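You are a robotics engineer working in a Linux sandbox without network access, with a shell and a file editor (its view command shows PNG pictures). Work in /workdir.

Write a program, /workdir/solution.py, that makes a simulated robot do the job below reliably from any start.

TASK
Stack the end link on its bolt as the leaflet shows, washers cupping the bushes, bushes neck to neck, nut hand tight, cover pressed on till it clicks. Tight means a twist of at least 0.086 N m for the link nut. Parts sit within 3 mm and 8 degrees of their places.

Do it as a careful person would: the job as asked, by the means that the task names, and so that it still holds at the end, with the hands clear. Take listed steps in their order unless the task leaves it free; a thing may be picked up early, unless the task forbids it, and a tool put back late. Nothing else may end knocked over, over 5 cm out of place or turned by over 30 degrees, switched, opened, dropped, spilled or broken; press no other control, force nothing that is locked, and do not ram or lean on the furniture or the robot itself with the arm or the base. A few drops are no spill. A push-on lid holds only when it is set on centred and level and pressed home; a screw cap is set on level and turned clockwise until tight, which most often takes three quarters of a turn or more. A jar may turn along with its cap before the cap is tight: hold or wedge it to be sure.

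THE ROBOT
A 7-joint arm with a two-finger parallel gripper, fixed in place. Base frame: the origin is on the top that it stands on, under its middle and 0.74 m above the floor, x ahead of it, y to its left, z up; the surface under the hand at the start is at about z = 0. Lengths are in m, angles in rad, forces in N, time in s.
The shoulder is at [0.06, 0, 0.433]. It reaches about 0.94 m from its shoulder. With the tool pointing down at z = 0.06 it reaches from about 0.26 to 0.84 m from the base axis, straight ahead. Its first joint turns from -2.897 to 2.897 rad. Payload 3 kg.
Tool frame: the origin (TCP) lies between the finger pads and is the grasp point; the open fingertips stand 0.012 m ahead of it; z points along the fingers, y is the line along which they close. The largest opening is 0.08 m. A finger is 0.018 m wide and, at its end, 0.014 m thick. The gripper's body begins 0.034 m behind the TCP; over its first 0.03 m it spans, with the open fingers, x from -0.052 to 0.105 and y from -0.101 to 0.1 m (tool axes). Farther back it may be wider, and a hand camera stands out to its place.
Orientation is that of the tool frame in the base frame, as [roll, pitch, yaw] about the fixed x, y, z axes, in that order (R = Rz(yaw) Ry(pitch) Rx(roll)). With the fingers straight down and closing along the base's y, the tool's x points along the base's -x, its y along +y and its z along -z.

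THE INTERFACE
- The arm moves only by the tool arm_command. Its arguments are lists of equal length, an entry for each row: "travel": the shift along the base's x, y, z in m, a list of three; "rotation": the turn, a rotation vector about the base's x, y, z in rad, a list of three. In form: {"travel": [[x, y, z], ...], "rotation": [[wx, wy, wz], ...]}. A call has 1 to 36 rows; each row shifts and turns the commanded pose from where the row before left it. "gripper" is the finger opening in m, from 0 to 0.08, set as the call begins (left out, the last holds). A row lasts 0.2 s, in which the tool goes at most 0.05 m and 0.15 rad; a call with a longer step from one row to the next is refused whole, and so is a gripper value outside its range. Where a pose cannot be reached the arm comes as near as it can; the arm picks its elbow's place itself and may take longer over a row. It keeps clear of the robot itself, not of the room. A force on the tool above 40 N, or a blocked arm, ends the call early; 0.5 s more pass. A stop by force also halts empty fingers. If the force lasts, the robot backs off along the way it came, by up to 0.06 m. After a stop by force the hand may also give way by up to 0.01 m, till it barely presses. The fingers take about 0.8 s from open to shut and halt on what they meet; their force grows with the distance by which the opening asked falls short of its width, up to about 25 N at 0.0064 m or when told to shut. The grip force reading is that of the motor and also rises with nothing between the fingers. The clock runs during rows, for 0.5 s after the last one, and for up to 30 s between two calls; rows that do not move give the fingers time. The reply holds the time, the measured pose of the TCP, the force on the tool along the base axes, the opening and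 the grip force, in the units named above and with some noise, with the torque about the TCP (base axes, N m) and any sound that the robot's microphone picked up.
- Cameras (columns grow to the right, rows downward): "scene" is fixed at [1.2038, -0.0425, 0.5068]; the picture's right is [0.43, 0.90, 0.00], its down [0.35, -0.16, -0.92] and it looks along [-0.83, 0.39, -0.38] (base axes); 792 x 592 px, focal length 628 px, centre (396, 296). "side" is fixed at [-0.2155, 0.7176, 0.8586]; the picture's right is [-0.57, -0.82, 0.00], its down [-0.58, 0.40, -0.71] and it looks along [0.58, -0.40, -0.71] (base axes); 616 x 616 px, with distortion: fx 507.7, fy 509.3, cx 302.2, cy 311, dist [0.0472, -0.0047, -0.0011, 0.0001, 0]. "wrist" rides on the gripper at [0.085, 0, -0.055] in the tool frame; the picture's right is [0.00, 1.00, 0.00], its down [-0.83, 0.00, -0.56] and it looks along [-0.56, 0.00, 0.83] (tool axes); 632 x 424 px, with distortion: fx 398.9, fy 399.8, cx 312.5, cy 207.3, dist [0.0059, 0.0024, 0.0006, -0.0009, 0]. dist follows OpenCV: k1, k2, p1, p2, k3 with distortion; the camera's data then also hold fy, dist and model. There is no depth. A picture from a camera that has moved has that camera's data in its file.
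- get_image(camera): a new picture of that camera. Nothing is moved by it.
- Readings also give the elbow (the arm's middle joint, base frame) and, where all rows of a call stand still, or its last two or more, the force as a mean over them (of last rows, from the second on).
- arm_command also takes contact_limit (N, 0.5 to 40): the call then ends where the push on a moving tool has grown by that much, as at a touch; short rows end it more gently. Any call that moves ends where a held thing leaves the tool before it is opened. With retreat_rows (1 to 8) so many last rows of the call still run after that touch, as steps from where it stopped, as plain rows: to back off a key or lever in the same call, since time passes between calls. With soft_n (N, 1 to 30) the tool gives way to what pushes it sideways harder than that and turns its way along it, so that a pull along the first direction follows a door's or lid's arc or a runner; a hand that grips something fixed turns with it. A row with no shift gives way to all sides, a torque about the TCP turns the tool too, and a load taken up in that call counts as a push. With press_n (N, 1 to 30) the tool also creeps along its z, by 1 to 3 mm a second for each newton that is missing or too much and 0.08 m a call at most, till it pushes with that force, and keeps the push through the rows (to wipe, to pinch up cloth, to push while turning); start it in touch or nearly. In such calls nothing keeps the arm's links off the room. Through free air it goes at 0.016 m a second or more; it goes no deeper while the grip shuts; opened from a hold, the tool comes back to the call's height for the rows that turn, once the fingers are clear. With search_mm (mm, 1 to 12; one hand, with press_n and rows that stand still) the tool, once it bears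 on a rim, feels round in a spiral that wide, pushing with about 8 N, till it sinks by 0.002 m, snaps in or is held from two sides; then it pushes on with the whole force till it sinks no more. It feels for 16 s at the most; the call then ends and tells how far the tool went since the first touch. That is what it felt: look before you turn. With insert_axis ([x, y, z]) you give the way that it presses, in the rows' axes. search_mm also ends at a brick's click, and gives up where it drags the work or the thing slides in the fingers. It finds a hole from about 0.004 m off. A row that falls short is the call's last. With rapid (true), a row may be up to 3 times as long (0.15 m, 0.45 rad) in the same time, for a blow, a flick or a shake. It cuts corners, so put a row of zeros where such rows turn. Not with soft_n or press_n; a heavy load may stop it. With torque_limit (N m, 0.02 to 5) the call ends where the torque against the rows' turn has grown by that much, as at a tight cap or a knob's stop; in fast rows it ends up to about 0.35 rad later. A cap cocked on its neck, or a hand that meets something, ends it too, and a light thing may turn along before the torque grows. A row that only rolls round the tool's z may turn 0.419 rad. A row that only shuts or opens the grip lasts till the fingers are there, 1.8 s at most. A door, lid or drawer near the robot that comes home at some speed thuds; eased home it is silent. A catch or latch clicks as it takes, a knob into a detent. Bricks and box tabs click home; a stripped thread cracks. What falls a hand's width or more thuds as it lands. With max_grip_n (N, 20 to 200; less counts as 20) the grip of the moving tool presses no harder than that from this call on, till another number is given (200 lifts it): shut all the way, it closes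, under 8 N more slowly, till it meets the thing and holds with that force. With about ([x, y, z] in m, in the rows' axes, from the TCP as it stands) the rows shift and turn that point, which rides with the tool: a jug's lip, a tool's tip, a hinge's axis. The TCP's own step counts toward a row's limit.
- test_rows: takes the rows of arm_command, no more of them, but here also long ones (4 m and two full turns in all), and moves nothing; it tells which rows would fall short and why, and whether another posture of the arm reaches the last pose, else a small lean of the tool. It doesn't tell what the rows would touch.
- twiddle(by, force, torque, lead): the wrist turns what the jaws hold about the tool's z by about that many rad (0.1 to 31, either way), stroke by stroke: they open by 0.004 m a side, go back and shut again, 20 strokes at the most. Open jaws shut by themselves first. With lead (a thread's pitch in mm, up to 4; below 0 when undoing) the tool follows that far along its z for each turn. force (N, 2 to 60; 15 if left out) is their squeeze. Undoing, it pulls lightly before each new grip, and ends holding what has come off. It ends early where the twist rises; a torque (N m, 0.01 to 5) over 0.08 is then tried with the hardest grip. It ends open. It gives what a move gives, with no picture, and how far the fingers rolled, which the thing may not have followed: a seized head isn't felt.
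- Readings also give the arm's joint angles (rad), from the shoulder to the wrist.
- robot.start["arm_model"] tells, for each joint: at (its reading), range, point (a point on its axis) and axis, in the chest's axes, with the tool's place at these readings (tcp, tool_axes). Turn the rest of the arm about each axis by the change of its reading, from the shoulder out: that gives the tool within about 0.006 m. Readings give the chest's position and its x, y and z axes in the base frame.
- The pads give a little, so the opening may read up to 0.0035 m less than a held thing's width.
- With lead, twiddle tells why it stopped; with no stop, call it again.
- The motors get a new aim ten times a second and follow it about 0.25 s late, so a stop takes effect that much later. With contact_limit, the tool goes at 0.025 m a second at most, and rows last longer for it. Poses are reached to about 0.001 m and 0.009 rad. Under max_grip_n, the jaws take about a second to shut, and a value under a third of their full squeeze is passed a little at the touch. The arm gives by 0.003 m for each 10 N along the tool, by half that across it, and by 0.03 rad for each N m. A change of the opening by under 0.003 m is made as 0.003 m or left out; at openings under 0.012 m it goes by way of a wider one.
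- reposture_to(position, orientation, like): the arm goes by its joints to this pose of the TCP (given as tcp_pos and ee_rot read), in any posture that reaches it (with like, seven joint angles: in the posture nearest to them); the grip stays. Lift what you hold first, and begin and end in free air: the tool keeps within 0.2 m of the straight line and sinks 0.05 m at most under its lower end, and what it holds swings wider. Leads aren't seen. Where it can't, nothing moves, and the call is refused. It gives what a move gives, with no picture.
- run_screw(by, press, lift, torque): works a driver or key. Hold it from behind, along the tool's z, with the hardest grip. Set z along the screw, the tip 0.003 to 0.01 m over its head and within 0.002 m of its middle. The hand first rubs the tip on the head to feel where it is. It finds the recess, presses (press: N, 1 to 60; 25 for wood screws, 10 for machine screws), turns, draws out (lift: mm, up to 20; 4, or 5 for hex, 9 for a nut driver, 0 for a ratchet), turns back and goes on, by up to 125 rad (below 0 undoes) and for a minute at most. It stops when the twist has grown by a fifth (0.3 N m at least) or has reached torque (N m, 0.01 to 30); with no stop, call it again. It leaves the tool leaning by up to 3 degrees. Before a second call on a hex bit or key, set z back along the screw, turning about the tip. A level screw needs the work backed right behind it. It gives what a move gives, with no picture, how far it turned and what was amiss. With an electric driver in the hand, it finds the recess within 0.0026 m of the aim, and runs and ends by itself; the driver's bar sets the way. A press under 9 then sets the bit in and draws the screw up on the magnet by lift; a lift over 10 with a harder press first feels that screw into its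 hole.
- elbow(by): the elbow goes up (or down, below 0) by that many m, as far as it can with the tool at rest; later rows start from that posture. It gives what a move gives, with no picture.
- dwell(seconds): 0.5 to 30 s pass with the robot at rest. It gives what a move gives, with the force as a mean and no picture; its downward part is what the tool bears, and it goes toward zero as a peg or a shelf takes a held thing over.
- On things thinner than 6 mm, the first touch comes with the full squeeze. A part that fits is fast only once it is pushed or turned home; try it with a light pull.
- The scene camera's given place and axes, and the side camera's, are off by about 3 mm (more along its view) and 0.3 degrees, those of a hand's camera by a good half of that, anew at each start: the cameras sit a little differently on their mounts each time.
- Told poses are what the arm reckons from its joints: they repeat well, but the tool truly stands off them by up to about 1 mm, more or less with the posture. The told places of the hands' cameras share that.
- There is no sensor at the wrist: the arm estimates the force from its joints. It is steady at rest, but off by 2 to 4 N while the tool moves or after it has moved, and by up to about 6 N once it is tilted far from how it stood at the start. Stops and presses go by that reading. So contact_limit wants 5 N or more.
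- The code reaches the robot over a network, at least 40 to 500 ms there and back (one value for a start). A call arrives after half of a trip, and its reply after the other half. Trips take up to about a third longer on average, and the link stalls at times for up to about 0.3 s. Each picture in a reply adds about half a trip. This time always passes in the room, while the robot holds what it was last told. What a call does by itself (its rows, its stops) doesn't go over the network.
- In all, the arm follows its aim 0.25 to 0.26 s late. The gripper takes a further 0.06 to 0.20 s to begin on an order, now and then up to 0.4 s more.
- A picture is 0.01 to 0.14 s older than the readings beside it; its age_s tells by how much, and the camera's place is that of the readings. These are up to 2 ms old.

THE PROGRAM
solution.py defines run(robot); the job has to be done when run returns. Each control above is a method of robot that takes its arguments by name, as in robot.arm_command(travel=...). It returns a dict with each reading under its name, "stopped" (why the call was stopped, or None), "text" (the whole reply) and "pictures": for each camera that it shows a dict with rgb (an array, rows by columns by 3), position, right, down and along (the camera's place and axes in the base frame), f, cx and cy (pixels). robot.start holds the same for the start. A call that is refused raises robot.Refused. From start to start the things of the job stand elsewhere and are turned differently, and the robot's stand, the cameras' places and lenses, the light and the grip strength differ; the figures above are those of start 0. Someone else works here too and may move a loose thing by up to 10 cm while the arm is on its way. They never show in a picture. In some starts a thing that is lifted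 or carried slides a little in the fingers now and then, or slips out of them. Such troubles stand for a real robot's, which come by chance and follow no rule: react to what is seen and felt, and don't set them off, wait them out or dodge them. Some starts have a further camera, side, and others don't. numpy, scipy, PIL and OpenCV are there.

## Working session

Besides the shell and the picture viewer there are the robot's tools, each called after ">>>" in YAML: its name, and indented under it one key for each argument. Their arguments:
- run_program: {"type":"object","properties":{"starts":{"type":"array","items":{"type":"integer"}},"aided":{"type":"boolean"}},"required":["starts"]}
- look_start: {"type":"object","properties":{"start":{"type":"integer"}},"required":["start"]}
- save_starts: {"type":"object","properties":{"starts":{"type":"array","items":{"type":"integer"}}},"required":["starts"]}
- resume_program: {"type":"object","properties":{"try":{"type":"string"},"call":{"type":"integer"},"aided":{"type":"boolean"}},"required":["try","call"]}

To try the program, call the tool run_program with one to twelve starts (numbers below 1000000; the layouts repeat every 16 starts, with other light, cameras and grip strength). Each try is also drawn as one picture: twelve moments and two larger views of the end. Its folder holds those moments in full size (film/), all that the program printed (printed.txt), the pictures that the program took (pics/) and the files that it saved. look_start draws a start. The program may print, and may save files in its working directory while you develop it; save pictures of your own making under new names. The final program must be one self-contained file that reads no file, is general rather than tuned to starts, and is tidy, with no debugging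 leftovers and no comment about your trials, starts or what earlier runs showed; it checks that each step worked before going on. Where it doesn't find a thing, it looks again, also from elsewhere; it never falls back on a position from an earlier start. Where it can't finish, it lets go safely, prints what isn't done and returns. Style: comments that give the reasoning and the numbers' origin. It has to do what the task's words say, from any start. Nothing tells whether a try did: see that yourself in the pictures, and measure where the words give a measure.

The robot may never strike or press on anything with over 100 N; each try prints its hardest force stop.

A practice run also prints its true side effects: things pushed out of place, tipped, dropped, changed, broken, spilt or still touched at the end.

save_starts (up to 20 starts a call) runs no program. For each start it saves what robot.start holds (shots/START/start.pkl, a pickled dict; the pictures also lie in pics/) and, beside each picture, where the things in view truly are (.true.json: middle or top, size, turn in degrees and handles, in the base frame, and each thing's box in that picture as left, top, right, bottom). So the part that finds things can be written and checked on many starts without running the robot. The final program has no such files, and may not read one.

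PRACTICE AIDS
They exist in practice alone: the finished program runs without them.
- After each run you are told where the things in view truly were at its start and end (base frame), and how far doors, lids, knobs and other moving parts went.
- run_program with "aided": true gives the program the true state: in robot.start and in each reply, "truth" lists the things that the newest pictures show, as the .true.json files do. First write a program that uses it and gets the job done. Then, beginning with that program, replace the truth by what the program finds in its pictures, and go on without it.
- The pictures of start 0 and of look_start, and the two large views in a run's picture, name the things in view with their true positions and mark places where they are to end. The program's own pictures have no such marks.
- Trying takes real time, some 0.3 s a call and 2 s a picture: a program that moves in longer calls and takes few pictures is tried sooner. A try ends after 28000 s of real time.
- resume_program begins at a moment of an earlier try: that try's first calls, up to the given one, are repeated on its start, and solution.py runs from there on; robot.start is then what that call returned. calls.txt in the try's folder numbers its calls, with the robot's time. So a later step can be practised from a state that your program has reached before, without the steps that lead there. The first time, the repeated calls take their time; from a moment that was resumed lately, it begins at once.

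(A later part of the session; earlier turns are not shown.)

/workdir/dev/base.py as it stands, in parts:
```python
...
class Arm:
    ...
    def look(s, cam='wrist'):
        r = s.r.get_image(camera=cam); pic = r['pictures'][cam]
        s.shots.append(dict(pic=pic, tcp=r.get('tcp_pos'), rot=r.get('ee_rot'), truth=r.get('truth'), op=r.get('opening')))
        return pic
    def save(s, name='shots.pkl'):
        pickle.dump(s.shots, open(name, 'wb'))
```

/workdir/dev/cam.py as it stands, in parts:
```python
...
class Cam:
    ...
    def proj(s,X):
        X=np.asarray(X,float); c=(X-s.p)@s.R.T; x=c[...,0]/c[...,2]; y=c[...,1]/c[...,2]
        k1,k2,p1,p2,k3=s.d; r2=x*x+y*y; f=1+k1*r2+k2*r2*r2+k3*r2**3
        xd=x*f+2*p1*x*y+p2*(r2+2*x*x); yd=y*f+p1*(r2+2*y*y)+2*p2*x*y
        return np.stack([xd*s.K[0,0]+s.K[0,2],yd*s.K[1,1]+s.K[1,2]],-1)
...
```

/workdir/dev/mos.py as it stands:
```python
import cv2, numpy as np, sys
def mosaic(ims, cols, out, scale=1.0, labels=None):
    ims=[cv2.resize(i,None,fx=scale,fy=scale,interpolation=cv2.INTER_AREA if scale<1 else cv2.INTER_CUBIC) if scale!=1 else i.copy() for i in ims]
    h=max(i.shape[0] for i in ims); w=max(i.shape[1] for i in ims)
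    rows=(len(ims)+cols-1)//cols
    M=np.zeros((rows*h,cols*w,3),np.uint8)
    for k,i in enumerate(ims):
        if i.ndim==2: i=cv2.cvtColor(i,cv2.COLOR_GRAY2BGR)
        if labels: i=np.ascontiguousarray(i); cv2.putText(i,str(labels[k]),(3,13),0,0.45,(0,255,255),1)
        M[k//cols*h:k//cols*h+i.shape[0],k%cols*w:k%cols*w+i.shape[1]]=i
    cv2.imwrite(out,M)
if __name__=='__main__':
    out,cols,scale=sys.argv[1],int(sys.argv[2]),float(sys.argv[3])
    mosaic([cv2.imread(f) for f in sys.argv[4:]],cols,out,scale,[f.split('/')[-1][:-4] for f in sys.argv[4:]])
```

>>> resume_program:
  try: "007_start0"
  call: 211
  aided: true

```text
start 0: the program ran to its end; ended at 576 s after 30 calls; force stops 1, the hardest at 40 N; side effects: none; picture: runs/008_start0/film.png
truly, at the start (base frame, m): cup washer middle [0.214, 0.247, 0.033], turned -14.0 degrees; link bush middle [0.602, 0.425, 0.01], turned -1.0 degrees; link bush middle [0.686, 0.137, 0.01], turned -20.0 degrees; cup washer middle [0.23, 0.309, 0.029], turned -14.0 degrees; link spacer middle [0.67, 0.314, 0.025], turned -134.0 degrees; cup washer middle [0.317, 0.287, 0.033], turned -14.0 degrees; link bush middle [0.449, 0.402, 0.01], turned 142.0 degrees; link bush middle [0.656, 0.269, 0.01], turned 4.0 degrees; cup washer middle [0.301, 0.225, 0.029], turned -14.0 degrees; link nut middle [0.527, 0.138, 0.006], turned -154.0 degrees; nut cover middle [0.721, 0.371, 0.009], turned -50.0 degrees; leaflet middle [0.343, 0.54, 0.133], turned -1.0 degrees; washer board middle [0.266, 0.267, 0.018], turned -14.0 degrees
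truly, at the end (base frame, m): cup washer middle [0.45, 0.29, 0.037], turned -11.0 degrees; link bush middle [0.45, 0.29, 0.045], turned -63.0 degrees; link bush middle [0.45, 0.289, 0.064], turned -167.0 degrees; cup washer middle [0.45, 0.291, 0.165], turned -42.0 degrees; link spacer middle [0.45, 0.289, 0.101], turned -146.0 degrees; cup washer middle [0.45, 0.29, 0.129], turned -28.0 degrees; link bush middle [0.45, 0.29, 0.137], turned 67.0 degrees; link bush middle [0.45, 0.29, 0.156], turned -40.0 degrees; cup washer middle [0.45, 0.289, 0.073], turned -30.0 degrees; link nut middle [0.45, 0.29, 0.173], turned 176.0 degrees; nut cover middle [0.45, 0.29, 0.178], turned -73.0 degrees; washer board middle [0.266, 0.267, 0.018], turned -14.0 degrees; leaflet middle [0.343, 0.54, 0.133], turned -1.0 degrees; side view leaflet middle [0.734, 0.586, 0.133], turned -12.0 degrees
 [0.172, 0.189])]
   | time: 542.9 | tcp_pos: [0.4497, 0.2902, 0.1865] | ft_force: [-0.7, -0.6, 2.5] | mean force: [-0.76, -0.59, 2.42] | opening: 0.0246 | grip_force: 25.0
[([0.45, 0.29, 0.18], -75.0, 0, [0.171, 0.188])]
   | time: 545.6 | tcp_pos: [0.4505, 0.2905, 0.1862] | ft_force: [-1.9, -2.0, 9.0] | mean force: [-2.06, -2.02, 8.9] | opening: 0.0246 | grip_force: 24.7
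[([0.45, 0.29, 0.18], -75.0, 0, [0.171, 0.188])]
   | time: 548.2 | tcp_pos: [0.4506, 0.2903, 0.1861] | ft_force: [-3.1, -1.6, 13.4] | mean force: [-3.18, -1.6, 13.53] | opening: 0.0246 | grip_force: 24.9
[([0.45, 0.29, 0.179], -74.0, 0, [0.171, 0.188])]
   | time: 550.8 | tcp_pos: [0.4508, 0.2902, 0.1859] | ft_force: [-3.9, -2.1, 15.8] | mean force: [-4.0, -2.12, 15.73] | opening: 0.0246 | grip_force: 25.1
[([0.45, 0.29, 0.179], -74.0, 0, [0.171, 0.188])]
   | time: 553.4 | tcp_pos: [0.4506, 0.2904, 0.1834] | ft_force: [-3.6, -5.0, 16.2] | mean force: [-3.6, -4.99, 16.35] | opening: 0.0246 | grip_force: 25.7 | heard: snap
[([0.45, 0.29, 0.178], -73.0, 0, [0.17, 0.187])]
   | time: 556.3 | tcp_pos: [0.4506, 0.2904, 0.1834] | ft_force: [2.2, 0.8, 0.5] | mean force: [2.15, 0.88, 0.49] | opening: 0.0246 | grip_force: 24.7
[([0.45, 0.29, 0.178], -73.0, 0, [0.17, 0.187])]
   | time: 560.1 | tcp_pos: [0.4494, 0.2899, 0.2138] | ft_force: [1.3, 0.2, 0.2] | opening: 0.0396 | grip_force: 0.0
[([0.45, 0.29, 0.178], -73.0, 0, [0.17, 0.187])]
   | time: 565.8 | tcp_pos: [0.4496, 0.2897, 0.1991] | ft_force: [1.8, -1.2, 0.9] | opening: 0.0 | grip_force: 19.4 | stopped in row 7: the force on the tool changed by as much as was asked; the commanded pose now lies on the row's line, as far along as the tool got
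[([0.45, 0.29, 0.178], -73.0, 0, [0.17, 0.187])]
   | time: 570.3 | tcp_pos: [0.4497, 0.2899, 0.1989] | ft_force: [-7.0, -8.0, 28.8] | mean force: [-7.02, -8.01, 28.15] | opening: 0.0 | grip_force: 19.7
[([0.45, 0.29, 0.178], -73.0, 0, [0.17, 0.187])]
   | time: 572.7 | tcp_pos: [0.4499, 0.2901, 0.1991] | ft_force: [0.8, 1.0, 1.0] | opening: 0.0 | grip_force: 0.1 | stops so far: 1, the hardest at 40 N | stopped in row 5: the force on the tool passed its limit at 40 N (the readings are from after the stop); the commanded pose is now the measured one
[([0.45, 0.29, 0.178], -73.0, 0, [0.17, 0.187])]
   | time: 575.0 | tcp_pos: [0.4499, 0.2898, 0.2299] | ft_force: [-0.1, -0.8, 2.3] | opening: 0.0399 | grip_force: 0.0 | stops so far: 1, the hardest at 40 N
[([0.45, 0.29, 0.178], -73.0, 0, [0.17, 0.187])]
```

```bash
cd /workdir; cut -c1-330 runs/008_start0/printed.txt | head -16
```

```text
   | time: 534.8 | tcp_pos: [0.4497, 0.2899, 0.1923] | ft_force: [-0.5, -0.7, 2.3] | opening: 0.0246 | grip_force: 24.5
[([0.45, 0.29, 0.186], -75.0, 0, [0.177, 0.194])]
   | time: 537.5 | tcp_pos: [0.4497, 0.2899, 0.19] | ft_force: [-0.7, -0.6, 1.2] | mean force: [-0.68, -0.7, 1.23] | opening: 0.0246 | grip_force: 24.9
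[([0.45, 0.29, 0.183], -75.0, 0, [0.175, 0.192])]
   | time: 540.1 | tcp_pos: [0.4496, 0.29, 0.1876] | ft_force: [-0.1, -0.1, 1.6] | mean force: [-0.06, -0.09, 1.58] | opening: 0.0246 | grip_force: 25.4
[([0.45, 0.29, 0.181], -75.0, 0, [0.172, 0.189])]
   | time: 542.9 | tcp_pos: [0.4497, 0.2902, 0.1865] | ft_force: [-0.7, -0.6, 2.5] | mean force: [-0.76, -0.59, 2.42] | opening: 0.0246 | grip_force: 25.0
[([0.45, 0.29, 0.18], -75.0, 0, [0.171, 0.188])]
   | time: 545.6 | tcp_pos: [0.4505, 0.2905, 0.1862] | ft_force: [-1.9, -2.0, 9.0] | mean force: [-2.06, -2.02, 8.9] | opening: 0.0246 | grip_force: 24.7
[([0.45, 0.29, 0.18], -75.0, 0, [0.171, 0.188])]
   | time: 548.2 | tcp_pos: [0.4506, 0.2903, 0.1861] | ft_force: [-3.1, -1.6, 13.4] | mean force: [-3.18, -1.6, 13.53] | opening: 0.0246 | grip_force: 24.9
[([0.45, 0.29, 0.179], -74.0, 0, [0.171, 0.188])]
   | time: 550.8 | tcp_pos: [0.4508, 0.2902, 0.1859] | ft_force: [-3.9, -2.1, 15.8] | mean force: [-4.0, -2.12, 15.73] | opening: 0.0246 | grip_force: 25.1
[([0.45, 0.29, 0.179], -74.0, 0, [0.171, 0.188])]
   | time: 553.4 | tcp_pos: [0.4506, 0.2904, 0.1834] | ft_force: [-3.6, -5.0, 16.2] | mean force: [-3.6, -4.99, 16.35] | opening: 0.0246 | grip_force: 25.7 | heard: snap
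[([0.45, 0.29, 0.178], -73.0, 0, [0.17, 0.187])]
```

```bash
cd /workdir
cat > dev/e8.py <<'EOF'
def run(robot):
    a = Arm(robot)
    az=np.arctan2(a.p[1],a.p[0]-0.06); yaw=0.0
    for rel in (-1.9,-1.0,-0.1,0.8,1.7,2.6,3.5):
        d=az+rel-yaw; n=int(np.ceil(abs(d)/0.35)); yaw+=d
        a.last=robot.arm_command(travel=[[0,0,0]]*(n+1),rotation=[[0,0,d/n]]*n+[[0,0,0]])
        a.look(); a.shots[-1].update(tcp=a.last['tcp_pos'],rot=a.last['ee_rot'])
    print(a.last['joint angles'],a.last['time'])
    a.save()
EOF
cat dev/base.py dev/e8.py > solution.py
```

```text
(no output)
```

>>> run_program:
  starts: [17,18,19,20,22,24,25,26,27,28,30,31]

```text
start 17: the program ran to its end; ended at 12 s after 14 calls; force stops 0; side effects: none; picture: runs/009_start17/film.png
truly, at the start (base frame, m): 
truly, at the end (base frame, m): 
[0.967, -0.291, -0.426, 2.527, -0.159, 0.885, -3.375] 11.9

start 18: the program ran to its end; ended at 12 s after 14 calls; force stops 0; side effects: none; picture: runs/009_start18/film.png
truly, at the start (base frame, m): cup washer middle [0.522, 0.387, 0.033], turned -132.0 degrees; link bush middle [0.515, 0.183, 0.01], turned 74.0 degrees; link bush middle [0.336, -0.155, 0.01], turned -114.0 degrees; cup washer middle [0.569, 0.345, 0.029], turned -132.0 degrees; link spacer middle [0.452, -0.073, 0.025], turned 40.0 degrees; cup washer middle [0.51, 0.278, 0.033], turned -132.0 degrees; link bush middle [0.468, -0.135, 0.01], turned -179.0 degrees; link bush middle [0.362, -0.06, 0.01], turned -156.0 degrees; cup washer middle [0.462, 0.32, 0.029], turned -132.0 degrees; link nut middle [0.407, 0.157, 0.006], turned 47.0 degrees; nut cover middle [0.254, -0.158, 0.009], turned 160.0 degrees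; side view leaflet middle [0.425, -0.338, 0.133], turned -130.0 degrees
truly, at the end (base frame, m): cup washer middle [0.522, 0.387, 0.033], turned -132.0 degrees; link bush middle [0.515, 0.183, 0.01], turned 74.0 degrees; link bush middle [0.336, -0.155, 0.01], turned -114.0 degrees; cup washer middle [0.569, 0.345, 0.029], turned -132.0 degrees; link spacer middle [0.452, -0.073, 0.025], turned 40.0 degrees; cup washer middle [0.51, 0.278, 0.033], turned -132.0 degrees; link bush middle [0.468, -0.135, 0.01], turned -179.0 degrees; link bush middle [0.362, -0.06, 0.01], turned -156.0 degrees; cup washer middle [0.462, 0.32, 0.029], turned -132.0 degrees; link nut middle [0.407, 0.157, 0.006], turned 47.0 degrees; nut cover middle [0.254, -0.158, 0.009], turned 160.0 degrees; side view leaflet middle [0.425, -0.338, 0.133], turned -130.0 degrees
[0.073, -0.644, -0.632, 2.546, -0.398, 1.168, -3.163] 12.3

start 19: the program ran to its end; ended at 12 s after 14 calls; force stops 0; side effects: none; picture: runs/009_start19/film.png
truly, at the start (base frame, m): cup washer middle [0.168, -0.39, 0.033], turned -19.0 degrees; link bush middle [0.361, -0.415, 0.01], turned 10.0 degrees; link bush middle [0.782, -0.36, 0.01], turned -13.0 degrees; cup washer middle [0.189, -0.329, 0.029], turned -19.0 degrees; link spacer middle [0.665, -0.206, 0.025], turned -94.0 degrees; cup washer middle [0.274, -0.359, 0.033], turned -19.0 degrees; link bush middle [0.604, -0.179, 0.01], turned 62.0 degrees; link bush middle [0.625, -0.28, 0.01], turned 3.0 degrees; cup washer middle [0.253, -0.419, 0.029], turned -19.0 degrees; link nut middle [0.716, -0.151, 0.006], turned -25.0 degrees; nut cover middle [0.541, -0.312, 0.009], turned -63.0 degrees; leaflet middle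 [0.387, 0.029, 0.133], turned 0.0 degrees
truly, at the end (base frame, m): cup washer middle [0.168, -0.39, 0.033], turned -19.0 degrees; link bush middle [0.361, -0.415, 0.01], turned 10.0 degrees; link bush middle [0.782, -0.36, 0.01], turned -13.0 degrees; cup washer middle [0.189, -0.329, 0.029], turned -19.0 degrees; link spacer middle [0.665, -0.206, 0.025], turned -94.0 degrees; cup washer middle [0.274, -0.359, 0.033], turned -19.0 degrees; link bush middle [0.604, -0.179, 0.01], turned 62.0 degrees; link bush middle [0.625, -0.28, 0.01], turned 3.0 degrees; cup washer middle [0.253, -0.419, 0.029], turned -19.0 degrees; link nut middle [0.716, -0.151, 0.006], turned -25.0 degrees; nut cover middle [0.541, -0.312, 0.009], turned -63.0 degrees; leaflet middle [0.387, 0.029, 0.133], turned 0.0 degrees
[0.215, -0.653, -0.578, 2.536, -0.363, 1.196, -3.19] 11.3

start 20: the program ran to its end; ended at 13 s after 14 calls; force stops 0; side effects: none; picture: runs/009_start20/film.png
truly, at the start (base frame, m): cup washer middle [0.816, 0.328, 0.033], turned -160.0 degrees; link bush middle [0.631, 0.111, 0.01], turned 78.0 degrees; link bush middle [0.39, -0.026, 0.01], turned -152.0 degrees; cup washer middle [0.838, 0.267, 0.029], turned -160.0 degrees; link spacer middle [0.392, 0.047, 0.025], turned -140.0 degrees; cup washer middle [0.754, 0.237, 0.033], turned -160.0 degrees; link bush middle [0.597, 0.261, 0.01], turned 21.0 degrees; link bush middle [0.469, 0.048, 0.01], turned -165.0 degrees; cup washer middle [0.732, 0.297, 0.029], turned -160.0 degrees; link nut middle [0.525, -0.101, 0.006], turned 37.0 degrees; nut cover middle [0.449, 0.199, 0.009], turned -178.0 degrees
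truly, at the end (base frame, m): cup washer middle [0.816, 0.328, 0.033], turned -160.0 degrees; link bush middle [0.631, 0.111, 0.01], turned 78.0 degrees; link bush middle [0.39, -0.026, 0.01], turned -152.0 degrees; cup washer middle [0.838, 0.267, 0.029], turned -160.0 degrees; link spacer middle [0.392, 0.047, 0.025], turned -140.0 degrees; cup washer middle [0.754, 0.237, 0.033], turned -160.0 degrees; link bush middle [0.597, 0.261, 0.01], turned 21.0 degrees; link bush middle [0.469, 0.048, 0.01], turned -165.0 degrees; cup washer middle [0.732, 0.297, 0.029], turned -160.0 degrees; link nut middle [0.525, -0.101, 0.006], turned 37.0 degrees; nut cover middle [0.449, 0.199, 0.009], turned -178.0 degrees
[1.388, -0.712, -0.742, 2.726, -0.536, 1.051, -3.077] 12.2

start 22: the program ran to its end; ended at 14 s after 14 calls; force stops 0; side effects: none; picture: runs/009_start22/film.png
truly, at the start (base frame, m): cup washer middle [0.669, -0.102, 0.033], turned 153.0 degrees; link bush middle [0.424, -0.343, 0.01], turned 155.0 degrees; link bush middle [0.318, -0.184, 0.01], turned -153.0 degrees; cup washer middle [0.64, -0.159, 0.029], turned 153.0 degrees; link spacer middle [0.253, -0.339, 0.025], turned 37.0 degrees; cup washer middle [0.56, -0.118, 0.033], turned 153.0 degrees; link bush middle [0.504, -0.3, 0.01], turned 63.0 degrees; link bush middle [0.277, -0.275, 0.01], turned -149.0 degrees; cup washer middle [0.589, -0.061, 0.029], turned 153.0 degrees; link nut middle [0.179, -0.243, 0.006], turned 154.0 degrees; nut cover middle [0.316, -0.356, 0.009], turned 180.0 degrees; side view leaflet middle [0.196, -0.542, 0.133], turned 178.0 degrees
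truly, at the end (base frame, m): cup washer middle [0.669, -0.102, 0.033], turned 153.0 degrees; link bush middle [0.424, -0.343, 0.01], turned 155.0 degrees; link bush middle [0.318, -0.184, 0.01], turned -153.0 degrees; cup washer middle [0.64, -0.159, 0.029], turned 153.0 degrees; link spacer middle [0.253, -0.339, 0.025], turned 37.0 degrees; cup washer middle [0.56, -0.118, 0.033], turned 153.0 degrees; link bush middle [0.504, -0.3, 0.01], turned 63.0 degrees; link bush middle [0.277, -0.275, 0.01], turned -149.0 degrees; cup washer middle [0.589, -0.061, 0.029], turned 153.0 degrees; link nut middle [0.179, -0.243, 0.006], turned 154.0 degrees; nut cover middle [0.316, -0.356, 0.009], turned 180.0 degrees; side view leaflet middle [0.196, -0.542, 0.133], turned 178.0 degrees
[-0.773, -0.572, -0.429, 2.662, -0.267, 1.026, -3.281] 13.4

start 24: the program ran to its end; ended at 11 s after 14 calls; force stops 0; side effects: none; picture: runs/009_start24/film.png
truly, at the start (base frame, m): cup washer middle [0.745, -0.255, 0.033], turned 155.0 degrees; link bush middle [0.338, -0.37, 0.01], turned -113.0 degrees; link bush middle [0.12, -0.189, 0.01], turned 162.0 degrees; cup washer middle [0.718, -0.313, 0.029], turned 155.0 degrees; link spacer middle [0.458, -0.421, 0.025], turned -179.0 degrees; cup washer middle [0.636, -0.275, 0.033], turned 155.0 degrees; link bush middle [0.004, -0.304, 0.01], turned -145.0 degrees; link bush middle [0.311, -0.267, 0.01], turned 170.0 degrees; cup washer middle [0.663, -0.217, 0.029], turned 155.0 degrees; link nut middle [0.278, -0.364, 0.006], turned -60.0 degrees; nut cover middle [0.238, -0.251, 0.009], turned 172.0 degrees
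truly, at the end (base frame, m): cup washer middle [0.745, -0.255, 0.033], turned 155.0 degrees; link bush middle [0.338, -0.37, 0.01], turned -113.0 degrees; link bush middle [0.12, -0.189, 0.01], turned 162.0 degrees; cup washer middle [0.718, -0.313, 0.029], turned 155.0 degrees; link spacer middle [0.458, -0.421, 0.025], turned -179.0 degrees; cup washer middle [0.636, -0.275, 0.033], turned 155.0 degrees; link bush middle [0.004, -0.304, 0.01], turned -145.0 degrees; link bush middle [0.311, -0.267, 0.01], turned 170.0 degrees; cup washer middle [0.663, -0.217, 0.029], turned 155.0 degrees; link nut middle [0.278, -0.364, 0.006], turned -60.0 degrees; nut cover middle [0.238, -0.251, 0.009], turned 172.0 degrees
[0.641, -0.567, -1.023, 2.492, -0.56, 1.044, -3.068] 11.2

start 25: the program ran to its end; ended at 10 s after 14 calls; force stops 0; side effects: none; picture: runs/009_start25/film.png
truly, at the start (base frame, m): cup washer middle [0.246, 0.233, 0.033], turned 17.0 degrees; link bush middle [0.578, 0.268, 0.01], turned -36.0 degrees; link bush middle [0.787, 0.246, 0.01], turned 19.0 degrees; cup washer middle [0.228, 0.294, 0.029], turned 17.0 degrees; link spacer middle [0.803, 0.154, 0.025], turned -106.0 degrees; cup washer middle [0.314, 0.32, 0.033], turned 17.0 degrees; link bush middle [0.569, 0.162, 0.01], turned -151.0 degrees; link bush middle [0.649, 0.224, 0.01], turned -15.0 degrees; cup washer middle [0.332, 0.259, 0.029], turned 17.0 degrees; link nut middle [0.79, 0.298, 0.006], turned 3.0 degrees; nut cover middle [0.7, 0.205, 0.009], turned 103.0 degrees; washer board middle [0.28, 0.277, 0.018], turned 17.0 degrees; leaflet middle [0.39, 0.491, 0.133], turned -1.0 degrees
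truly, at the end (base frame, m): cup washer middle [0.246, 0.233, 0.033], turned 17.0 degrees; link bush middle [0.578, 0.268, 0.01], turned -36.0 degrees; link bush middle [0.787, 0.246, 0.01], turned 19.0 degrees; cup washer middle [0.228, 0.294, 0.029], turned 17.0 degrees; link spacer middle [0.803, 0.154, 0.025], turned -106.0 degrees; cup washer middle [0.314, 0.32, 0.033], turned 17.0 degrees; link bush middle [0.569, 0.162, 0.01], turned -151.0 degrees; link bush middle [0.649, 0.224, 0.01], turned -15.0 degrees; cup washer middle [0.332, 0.259, 0.029], turned 17.0 degrees; link nut middle [0.79, 0.298, 0.006], turned 3.0 degrees; nut cover middle [0.7, 0.205, 0.009], turned 103.0 degrees; washer board middle [0.28, 0.277, 0.018], turned 17.0 degrees; leaflet middle [0.39, 0.491, 0.133], turned -1.0 degrees
[1.606, -0.757, -0.766, 2.637, -0.546, 1.159, -3.046] 10.2

start 26: the program ran to its end; ended at 11 s after 14 calls; force stops 0; side effects: none; picture: runs/009_start26/film.png
truly, at the start (base frame, m): cup washer middle [0.233, 0.15, 0.033], turned -17.0 degrees; link bush middle [0.388, 0.311, 0.01], turned 89.0 degrees; link bush middle [0.722, 0.171, 0.01], turned -39.0 degrees; cup washer middle [0.252, 0.212, 0.029], turned -17.0 degrees; link spacer middle [0.426, 0.189, 0.025], turned -132.0 degrees; cup washer middle [0.338, 0.185, 0.033], turned -17.0 degrees; link bush middle [0.547, 0.116, 0.01], turned 95.0 degrees; link bush middle [0.6, 0.282, 0.01], turned -24.0 degrees; cup washer middle [0.319, 0.124, 0.029], turned -17.0 degrees; link nut middle [0.503, 0.339, 0.006], turned -41.0 degrees; nut cover middle [0.844, 0.275, 0.009], turned -17.0 degrees; washer board middle [0.285, 0.168, 0.018], turned -17.0 degrees
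truly, at the end (base frame, m): cup washer middle [0.233, 0.15, 0.033], turned -17.0 degrees; link bush middle [0.388, 0.311, 0.01], turned 89.0 degrees; link bush middle [0.722, 0.171, 0.01], turned -39.0 degrees; cup washer middle [0.252, 0.212, 0.029], turned -17.0 degrees; link spacer middle [0.426, 0.189, 0.025], turned -132.0 degrees; cup washer middle [0.338, 0.185, 0.033], turned -17.0 degrees; link bush middle [0.547, 0.116, 0.01], turned 95.0 degrees; link bush middle [0.6, 0.282, 0.01], turned -24.0 degrees; cup washer middle [0.319, 0.124, 0.029], turned -17.0 degrees; link nut middle [0.503, 0.339, 0.006], turned -41.0 degrees; nut cover middle [0.844, 0.275, 0.009], turned -17.0 degrees; washer board middle [0.285, 0.168, 0.018], turned -17.0 degrees
[1.372, -1.002, -0.733, 2.665, -0.613, 1.379, -2.936] 11.0

start 27: the program ran to its end; ended at 11 s after 14 calls; force stops 0; side effects: none; picture: runs/009_start27/film.png
truly, at the start (base frame, m): cup washer middle [0.719, 0.369, 0.033], turned -168.0 degrees; link bush middle [0.345, -0.084, 0.01], turned -92.0 degrees; link bush middle [0.257, 0.058, 0.01], turned -162.0 degrees; cup washer middle [0.732, 0.306, 0.029], turned -168.0 degrees; link spacer middle [0.581, 0.194, 0.025], turned -89.0 degrees; cup washer middle [0.644, 0.288, 0.033], turned -168.0 degrees; link bush middle [0.463, 0.19, 0.01], turned -109.0 degrees; link bush middle [0.423, -0.071, 0.01], turned -102.0 degrees; cup washer middle [0.631, 0.351, 0.029], turned -168.0 degrees; link nut middle [0.37, 0.177, 0.006], turned -55.0 degrees; nut cover middle [0.24, -0.144, 0.009], turned 128.0 degrees; side view leaflet middle [0.494, -0.28, 0.133], turned -157.0 degrees
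truly, at the end (base frame, m): cup washer middle [0.719, 0.369, 0.033], turned -168.0 degrees; link bush middle [0.345, -0.084, 0.01], turned -92.0 degrees; link bush middle [0.257, 0.058, 0.01], turned -162.0 degrees; cup washer middle [0.732, 0.306, 0.029], turned -168.0 degrees; link spacer middle [0.581, 0.194, 0.025], turned -89.0 degrees; cup washer middle [0.644, 0.288, 0.033], turned -168.0 degrees; link bush middle [0.463, 0.19, 0.01], turned -109.0 degrees; link bush middle [0.423, -0.071, 0.01], turned -102.0 degrees; cup washer middle [0.631, 0.351, 0.029], turned -168.0 degrees; link nut middle [0.37, 0.177, 0.006], turned -55.0 degrees; nut cover middle [0.24, -0.144, 0.009], turned 128.0 degrees; side view leaflet middle [0.494, -0.28, 0.133], turned -157.0 degrees
[0.19, -0.443, -0.641, 2.374, -0.286, 1.147, -3.266] 11.0

start 28: the program ran to its end; ended at 10 s after 14 calls; force stops 0; side effects: none; picture: runs/009_start28/film.png
truly, at the start (base frame, m): cup washer middle [0.775, 0.298, 0.033], turned -117.0 degrees; link bush middle [0.309, 0.167, 0.01], turned 126.0 degrees; link bush middle [0.306, -0.042, 0.01], turned -165.0 degrees; cup washer middle [0.832, 0.269, 0.029], turned -117.0 degrees; link spacer middle [0.358, -0.091, 0.025], turned 57.0 degrees; cup washer middle [0.791, 0.189, 0.033], turned -117.0 degrees; link bush middle [0.458, -0.14, 0.01], turned -78.0 degrees; link bush middle [0.441, 0.008, 0.01], turned -109.0 degrees; cup washer middle [0.734, 0.218, 0.029], turned -117.0 degrees; link nut middle [0.297, -0.179, 0.006], turned -29.0 degrees; nut cover middle [0.395, 0.098, 0.009], turned 14.0 degrees
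truly, at the end (base frame, m): cup washer middle [0.775, 0.298, 0.033], turned -117.0 degrees; link bush middle [0.309, 0.167, 0.01], turned 126.0 degrees; link bush middle [0.306, -0.042, 0.01], turned -165.0 degrees; cup washer middle [0.832, 0.269, 0.029], turned -117.0 degrees; link spacer middle [0.358, -0.091, 0.025], turned 57.0 degrees; cup washer middle [0.791, 0.189, 0.033], turned -117.0 degrees; link bush middle [0.458, -0.14, 0.01], turned -78.0 degrees; link bush middle [0.441, 0.008, 0.01], turned -109.0 degrees; cup washer middle [0.734, 0.218, 0.029], turned -117.0 degrees; link nut middle [0.297, -0.179, 0.006], turned -29.0 degrees; nut cover middle [0.395, 0.098, 0.009], turned 14.0 degrees
[0.813, -0.218, -0.295, 2.367, -0.079, 0.984, -3.44] 10.3

start 30: the program ran to its end; ended at 13 s after 14 calls; force stops 0; side effects: none; picture: runs/009_start30/film.png
truly, at the start (base frame, m): cup washer middle [0.054, 0.318, 0.033], turned -3.0 degrees; link bush middle [0.505, 0.352, 0.01], turned -49.0 degrees; link bush middle [0.644, 0.297, 0.01], turned -3.0 degrees; cup washer middle [0.058, 0.382, 0.029], turned -3.0 degrees; link spacer middle [0.331, 0.236, 0.025], turned -93.0 degrees; cup washer middle [0.148, 0.377, 0.033], turned -3.0 degrees; link bush middle [0.747, 0.305, 0.01], turned 79.0 degrees; link bush middle [0.412, 0.356, 0.01], turned -13.0 degrees; cup washer middle [0.144, 0.313, 0.029], turned -3.0 degrees; link nut middle [0.606, 0.398, 0.006], turned -8.0 degrees; nut cover middle [0.321, 0.397, 0.009], turned 171.0 degrees; leaflet middle [0.149, 0.572, 0.133], turned 5.0 degrees
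truly, at the end (base frame, m): cup washer middle [0.054, 0.318, 0.033], turned -3.0 degrees; link bush middle [0.505, 0.352, 0.01], turned -49.0 degrees; link bush middle [0.644, 0.297, 0.01], turned -3.0 degrees; cup washer middle [0.058, 0.382, 0.029], turned -3.0 degrees; link spacer middle [0.331, 0.236, 0.025], turned -93.0 degrees; cup washer middle [0.148, 0.377, 0.033], turned -3.0 degrees; link bush middle [0.747, 0.305, 0.01], turned 79.0 degrees; link bush middle [0.412, 0.356, 0.01], turned -13.0 degrees; cup washer middle [0.144, 0.313, 0.029], turned -3.0 degrees; link nut middle [0.606, 0.398, 0.006], turned -8.0 degrees; nut cover middle [0.321, 0.397, 0.009], turned 171.0 degrees; leaflet middle [0.149, 0.572, 0.133], turned 5.0 degrees
[2.009, -0.443, -0.445, 2.41, -0.206, 1.14, -3.33] 12.6

start 31: the program ran to its end; ended at 12 s after 14 calls; force stops 0; side effects: none; picture: runs/009_start31/film.png
truly, at the start (base frame, m): 
truly, at the end (base frame, m): 
[1.995, -0.379, -0.482, 2.567, -0.218, 0.92, -3.33] 11.7
```

```bash
cd /workdir; ls runs; python3 dev/mos.py dev/m.png 7 0.42 $(for s in 17 22 24 27; do ls runs/*_start$s/pics/*wrist.png | tail -7; done)
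```

```text
002_start0
003_start0
004_start0
005_start0
006_start0
007_start0
008_start0
009_start17
009_start18
009_start19
009_start20
009_start22
009_start24
009_start25
009_start26
009_start27
009_start28
009_start30
009_start31
```

View /workdir/dev/m.png

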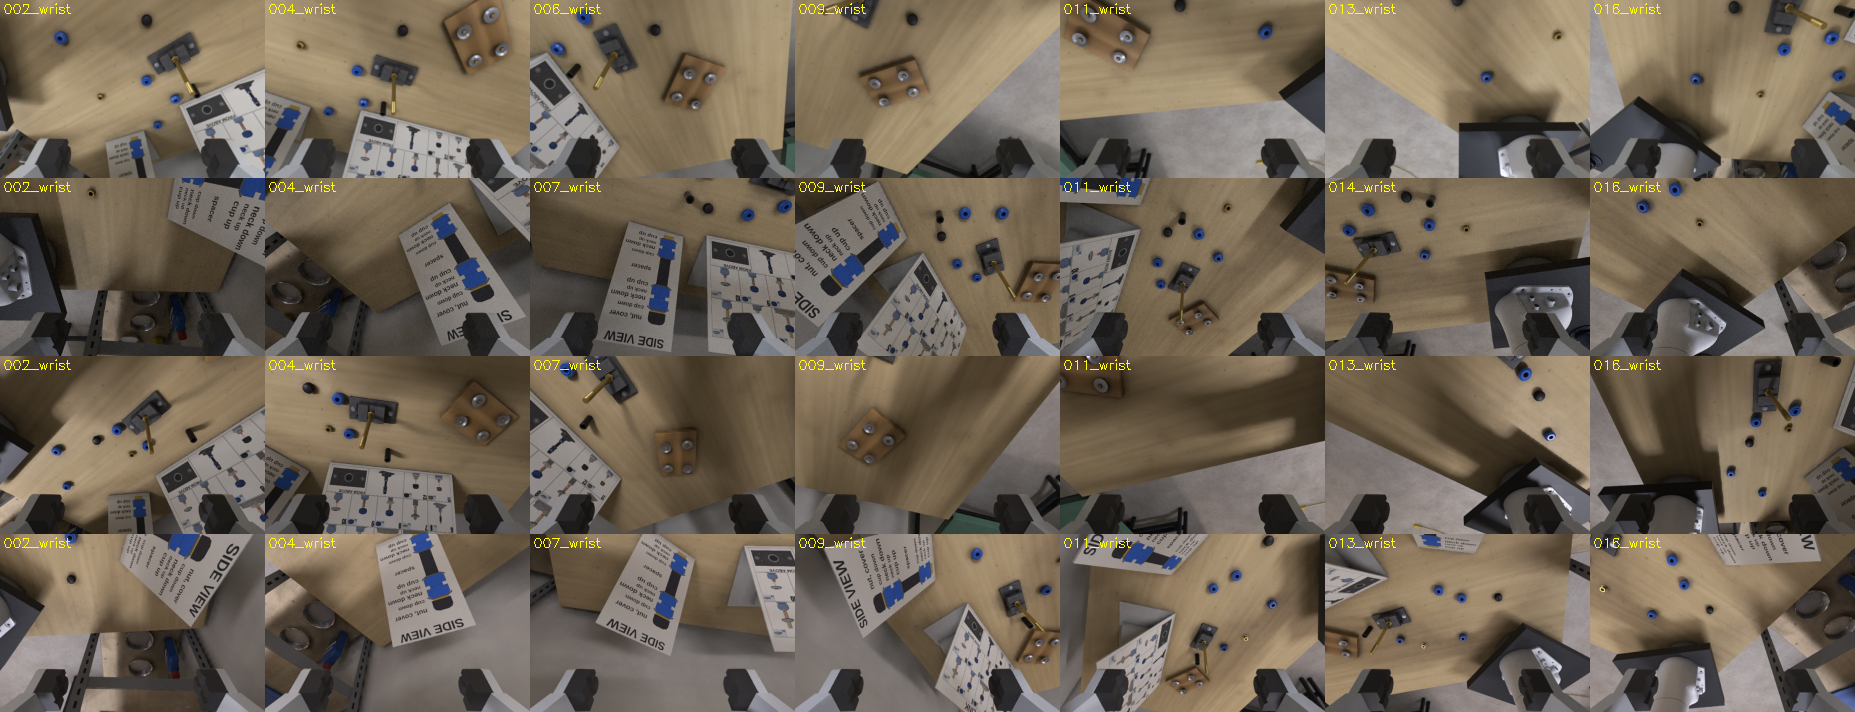

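```bash
cd /workdir
cat > dev/tru.py <<'EOF'
import json,os,pickle,glob,numpy as np
def truth(start):
    T={}
    for c in ['scene','wrist','side']:
        f=f'/workdir/shots/{start%16}/pics/000_{c}.true.json'
        if os.path.exists(f):
            for t in json.load(open(f))['things']: T[(t['name'],tuple(t['centre']))]=t
    return list(T.values())
def runs(pat):
    for d in sorted(glob.glob('/workdir/runs/'+pat)):
        if os.path.exists(d+'/shots.pkl'): yield int(d.split('start')[-1]), pickle.load(open(d+'/shots.pkl','rb'))
EOF
python3 - <<'EOF'
import sys; sys.path.insert(0,'/workdir/dev'); from cam import *; from tru import *
np.set_printoptions(precision=2,suppress=True,linewidth=200)
for st,S in runs('009_*'):
    cams=[Cam(s['pic']) for s in S]
    for c in cams:
        L=np.log(cv2.GaussianBlur(c.rgb.astype(np.float32),(0,0),0.8)+4); c.F=np.dstack([L.mean(2),L[...,0]-L[...,1],L[...,1]-L[...,2]])
    A=np.concatenate([c.F[:300:4,::4].reshape(-1,3) for c in cams]); A=A[(A[:,2]>0.15)&(A[:,0]>3.5)]; w=np.median(A,0)
    out={}
    for t in truth(st):
        if 'leaflet' in t['name']: continue
        for c in cams:
            X=np.array(t['centre'])
            if t['name']=='cup washer': X=X+[0.011,0,0]
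            if t['name']=='washer board': X[2]=0.018
            if t['name']=='link nut': X=X+[0.007,0,0.005]
            if (X-c.p)@c.R[2]<0.1: continue
            u=c.proj(X).round().astype(int)
            if 5<u[0]<625 and 5<u[1]<300: out.setdefault(t['name'],[]).append(c.F[u[1],u[0]]-w)
    print(st,'wood',w,np.percentile(A,[10,90],axis=0)[:,1:].T.ravel()-np.repeat(w[1:],2),' '.join(f"{k.split()[1][:4]}{np.median(v,0)}" for k,v in sorted(out.items())))
EOF
```

```text
17 wood [4.84 0.13 0.24] [-0.02  0.02 -0.02  0.03] 
18 wood [4.74 0.11 0.24] [-0.02  0.03 -0.04  0.06] wash[-0.15 -0.11 -0.25] bush[-0.95 -0.7  -0.97] nut[-0.15  0.03  0.2 ] spac[-1.33 -0.01 -0.04] cove[-1.03 -0.14 -0.31]
19 wood [4.69 0.14 0.29] [-0.01  0.01 -0.04  0.02] wash[ 0.24 -0.14 -0.29] bush[-1.29 -0.39 -0.93] nut[-0.02  0.    0.02] spac[-1.73  0.01  0.  ] cove[-0.99 -0.12 -0.3 ] boar[-0.14  0.08  0.06]
20 wood [4.9  0.11 0.26] [-0.03  0.03 -0.04  0.08] wash[-0.31  0.01 -0.09] bush[-0.49 -0.61 -0.9 ] nut[-0.21  0.02  0.09] spac[-1.39 -0.01 -0.01] cove[-1.53 -0.08 -0.23]
22 wood [4.62 0.14 0.24] [-0.02  0.03 -0.03  0.06] wash[-0.19 -0.02 -0.2 ] bush[-0.64 -0.64 -0.93] nut[-0.11  0.02  0.22] spac[-1.23 -0.03 -0.17] cove[-1.12 -0.11 -0.33]
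24 wood [4.54 0.15 0.26] [-0.02  0.04 -0.04  0.09] wash[-0.17 -0.13 -0.28] bush[-0.43 -0.6  -0.9 ] nut[-0.62  0.07  0.31] spac[-1.42  0.01 -0.01] cove[-0.94 -0.15 -0.34]
25 wood [4.63 0.15 0.27] [-0.02  0.05 -0.03  0.07] wash[-0.2  -0.13 -0.3 ] bush[-1.32 -0.29 -0.89] nut[ 0.04 -0.01 -0.02] spac[-1.87  0.06  0.09] cove[-0.71 -0.15 -0.32] boar[-0.31  0.13  0.14]
26 wood [4.73 0.07 0.21] [-0.01  0.02 -0.03  0.04] wash[-0.25 -0.14 -0.29] bush[-1.34 -0.63 -1.09] nut[-0.3   0.03  0.13] spac[-1.48 -0.08 -0.24] cove[-1.25 -0.14 -0.33] boar[-0.23  0.12  0.13]
27 wood [4.77 0.16 0.24] [-0.02  0.03 -0.03  0.05] wash[-0.06 -0.1  -0.24] bush[-0.7  -0.47 -0.81] nut[ 0.24 -0.02  0.16] spac[-1.85  0.02 -0.05] cove[-0.94 -0.13 -0.32]
28 wood [4.84 0.15 0.3 ] [-0.01  0.03 -0.04  0.04] wash[-0.22 -0.07 -0.25] bush[-0.74 -0.62 -0.92] nut[-0.08  0.    0.01] spac[-1.58  0.01  0.03] cove[-1.27 -0.11 -0.32]
30 wood [4.43 0.1  0.24] [-0.02  0.05 -0.04  0.07] wash[-0.06 -0.13 -0.3 ] bush[-0.16 -0.33 -0.68] nut[0.22 0.   0.  ] spac[-2.01 -0.05 -0.12] cove[-0.87 -0.12 -0.33] boar[-0.29  0.11  0.14]
31 wood [4.73 0.16 0.28] [-0.03  0.03 -0.03  0.04] 
```

```bash
cd /workdir; python3 - <<'EOF'
import sys; sys.path.insert(0,'/workdir/dev'); from cam import *; from tru import *; from mos import mosaic
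ims=[]
def draw(c,box,crop,sc):
    im=np.ascontiguousarray(cv2.convertScaleAbs(c.rgb[:,:,::-1],alpha=1.6))
    (x0,x1),(y0,y1),(z0,z1)=box
    for z in (z0,z1):
        P=np.array([[x0,y0,z],[x1,y0,z],[x1,y1,z],[x0,y1,z]]); cv2.polylines(im,[(c.proj(P)*16).astype(np.int32)],True,(0,255,0),1,cv2.LINE_AA,4)
    return cv2.resize(im[crop[1]:crop[1]+300,crop[0]:crop[0]+360],None,fx=sc,fy=sc)
cs={k:Cam(pickle.load(open(f'shots/{k}/start.pkl','rb'))['pictures']['scene']) for k in (0,2,7,8,3,15)}
print(tri([cs[0],cs[2],cs[7]],[(275,274),(479,455),(470,534)]))
print(tri([cs[0],cs[8]],[(63,306),(317,201)]),tri([cs[0],cs[8]],[(275,274),(432,235)]))
box=((-0.3,0.2),(-0.15,0.15),(0.07,0.1))
for k,cr in ((0,(0,120)),(2,(420,290)),(8,(230,60))): ims.append(draw(cs[k],box,cr,1.4))
mosaic(ims,3,'dev/m.png')
EOF
```

```text
[0.14585507 0.21836429 0.10328227]
[-0.20733424 -0.12858667  0.02227098] [ 0.06209797  0.16330117 -0.00221716]
```

View /workdir/dev/m.png

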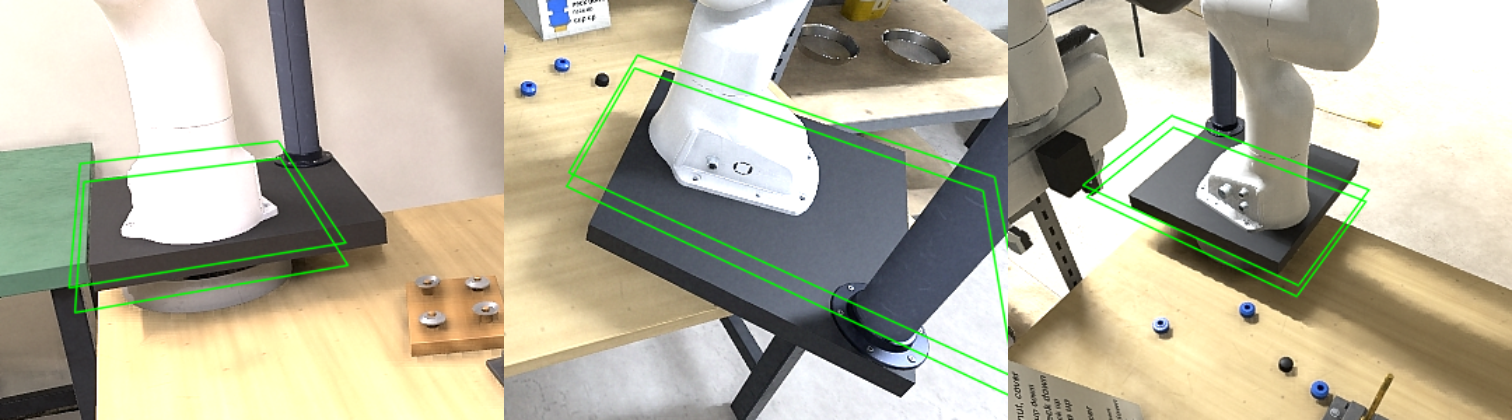

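```bash
cd /workdir; python3 - <<'EOF'
import sys; sys.path.insert(0,'/workdir/dev'); from cam import *; from tru import *; from mos import mosaic
np.set_printoptions(precision=3,suppress=True,linewidth=200)
cs={k:Cam(pickle.load(open(f'shots/{k}/start.pkl','rb'))['pictures']['scene']) for k in (0,2,7,8,3,15)}
print(cs[2].on([(479,453),(713.6,555.7),(537,341),(706,398.6)],0.1)); print(cs[0].on([(275,274),(63,306)],0.1), cs[0].on([(275,293)],0.07))
# profile overlay on in-hand and table close-ups
from scipy.optimize import minimize
from scipy.ndimage import map_coordinates
S=pickle.load(open('runs/002_start0/shots.pkl','rb'))
def circ(c,x,y,r,z,a): return np.c_[x+r*np.cos(a),y+r*np.sin(a),np.full(len(a),z)]
def fit(k,xy,circles,name):
    c=Cam(S[k]['pic']); L=np.log(cv2.GaussianBlur(c.rgb.astype(np.float32),(0,0),0.7)+8)
    a0=np.arctan2(c.p[1]-xy[1],c.p[0]-xy[0])
    def sc(x,y,r,z,h0,h1):
        a=a0+np.linspace(h0,h1,60); u=c.proj(circ(c,x,y,r,z,a)); t=c.proj(circ(c,x,y,r,z,a+0.01))-u; t/=np.linalg.norm(t,axis=1)[:,None]; n=np.c_[t[:,1],-t[:,0]]
        g=[map_coordinates(L[...,j],(u+n).T[::-1],order=1)-map_coordinates(L[...,j],(u-n).T[::-1],order=1) for j in range(3)]
        return np.sqrt(np.linalg.norm(g,axis=0)).mean()
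    def tot(p): return -sum(sc(p[0]/1e3,p[1]/1e3,r/1e3,z/1e3,*h) for r,z,*h in circles)
    best=min(((xy[0]*1e3+i,xy[1]*1e3+j) for i in np.arange(-3,3.1,.5) for j in np.arange(-3,3.1,.5)),key=tot); p=minimize(tot,best,method='Nelder-Mead',options=dict(initial_simplex=np.array(best)+[[0,0],[.3,0],[0,.3]])).x
    out=[]
    for r,z,*h in circles:
        q=minimize(lambda q:-sc(p[0]/1e3,p[1]/1e3,q[0]/1e3,q[1]/1e3,*h),[r,z],method='Nelder-Mead',options=dict(initial_simplex=np.array([r,z])+[[0,0],[.3,0],[0,.3]])); out.append((q.x.round(1).tolist(),round(-q.fun,2)))
    print(name,p,out)
    u=c.proj([p[0]/1e3,p[1]/1e3,circles[0][1]/1e3*0.8 if circles[0][1]<25 else circles[0][1]/1e3]).astype(int); im=cv2.resize(cv2.convertScaleAbs(c.rgb[u[1]-60:u[1]+60,u[0]-60:u[0]+60,::-1],alpha=1.5),None,fx=2.5,fy=2.5,interpolation=cv2.INTER_CUBIC)
    for (r,z,*h),((r2,z2),_) in zip(circles,out):
        for q in c.proj(circ(c,p[0]/1e3,p[1]/1e3,r2/1e3,z2/1e3,a0+np.linspace(*h,24))): cv2.circle(im,tuple(((q-u+60+.5)*2.5-.5).round().astype(int).tolist()),1,(0,255,0),-1)
    return im
F=(-np.pi,np.pi);N=(-1.4,1.4)
ims=[fit(6,(0.656,0.269),[(6,19,*F),(10.5,19,*F),(15,15,*F),(15,3,*N)],'bush down'),
fit(7,(0.602,0.425),[(6,19,*F),(9,19,*F),(15,16,*F),(15,4,*N),(9,16,*N)],'bush up'),
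fit(2,(0.301,0.225),[(5.7,32,*F),(10.5,32,*F),(16,28.5,*F),(16,27,*N)],'washer down'),
fit(3,(0.317,0.287),[(5.7,32,*F),(10.5,32,*F),(16,35.6,*F),(16,34,*N)],'washer up'),
fit(9,(0.721,0.371),[(12,13.5,*F),(12.5,0,*N)],'cover'),
fit(10,(0.527,0.138),[(5,11,*F),(10,0,*N),(10,2,*N)],'nut'),]
mosaic(ims,6,'dev/m.png')
EOF
```

```text
[[ 0.145  0.219  0.1  ]
 [-0.2    0.197  0.1  ]
 [ 0.141 -0.133  0.1  ]
 [-0.196 -0.136  0.1  ]]
[[ 0.131  0.218  0.1  ]
 [ 0.128 -0.132  0.1  ]] [[0.148 0.211 0.07 ]]
bush down [654.035 268.281] [([5.0, 17.6], np.float64(1.07)), ([10.4, 18.7], np.float64(0.57)), ([14.6, 14.5], np.float64(0.64)), ([14.7, 3.6], np.float64(0.56))]
bush up [601.631 424.177] [([5.9, 19.2], np.float64(0.68)), ([9.9, 19.8], np.float64(0.54)), ([14.5, 14.6], np.float64(0.66)), ([14.2, 3.4], np.float64(0.54)), ([8.6, 15.6], np.float64(0.48))]
washer down [299.853 224.24 ] [([5.3, 31.9], np.float64(0.76)), ([10.7, 31.8], np.float64(0.46)), ([15.9, 27.9], np.float64(0.65)), ([16.0, 28.2], np.float64(0.83))]
washer up [315.975 286.213] [([5.3, 32.1], np.float64(0.74)), ([10.7, 31.7], np.float64(0.47)), ([15.9, 35.2], np.float64(0.59)), ([15.4, 32.9], np.float64(0.58))]
cover [719.732 370.696] [([10.8, 14.4], np.float64(0.78)), ([12.3, 0.0], np.float64(1.0))]
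nut [525.045 136.954] [([4.7, 11.0], np.float64(1.12)), ([9.2, -1.3], np.float64(0.6)), ([10.2, 3.2], np.float64(0.58))]
```

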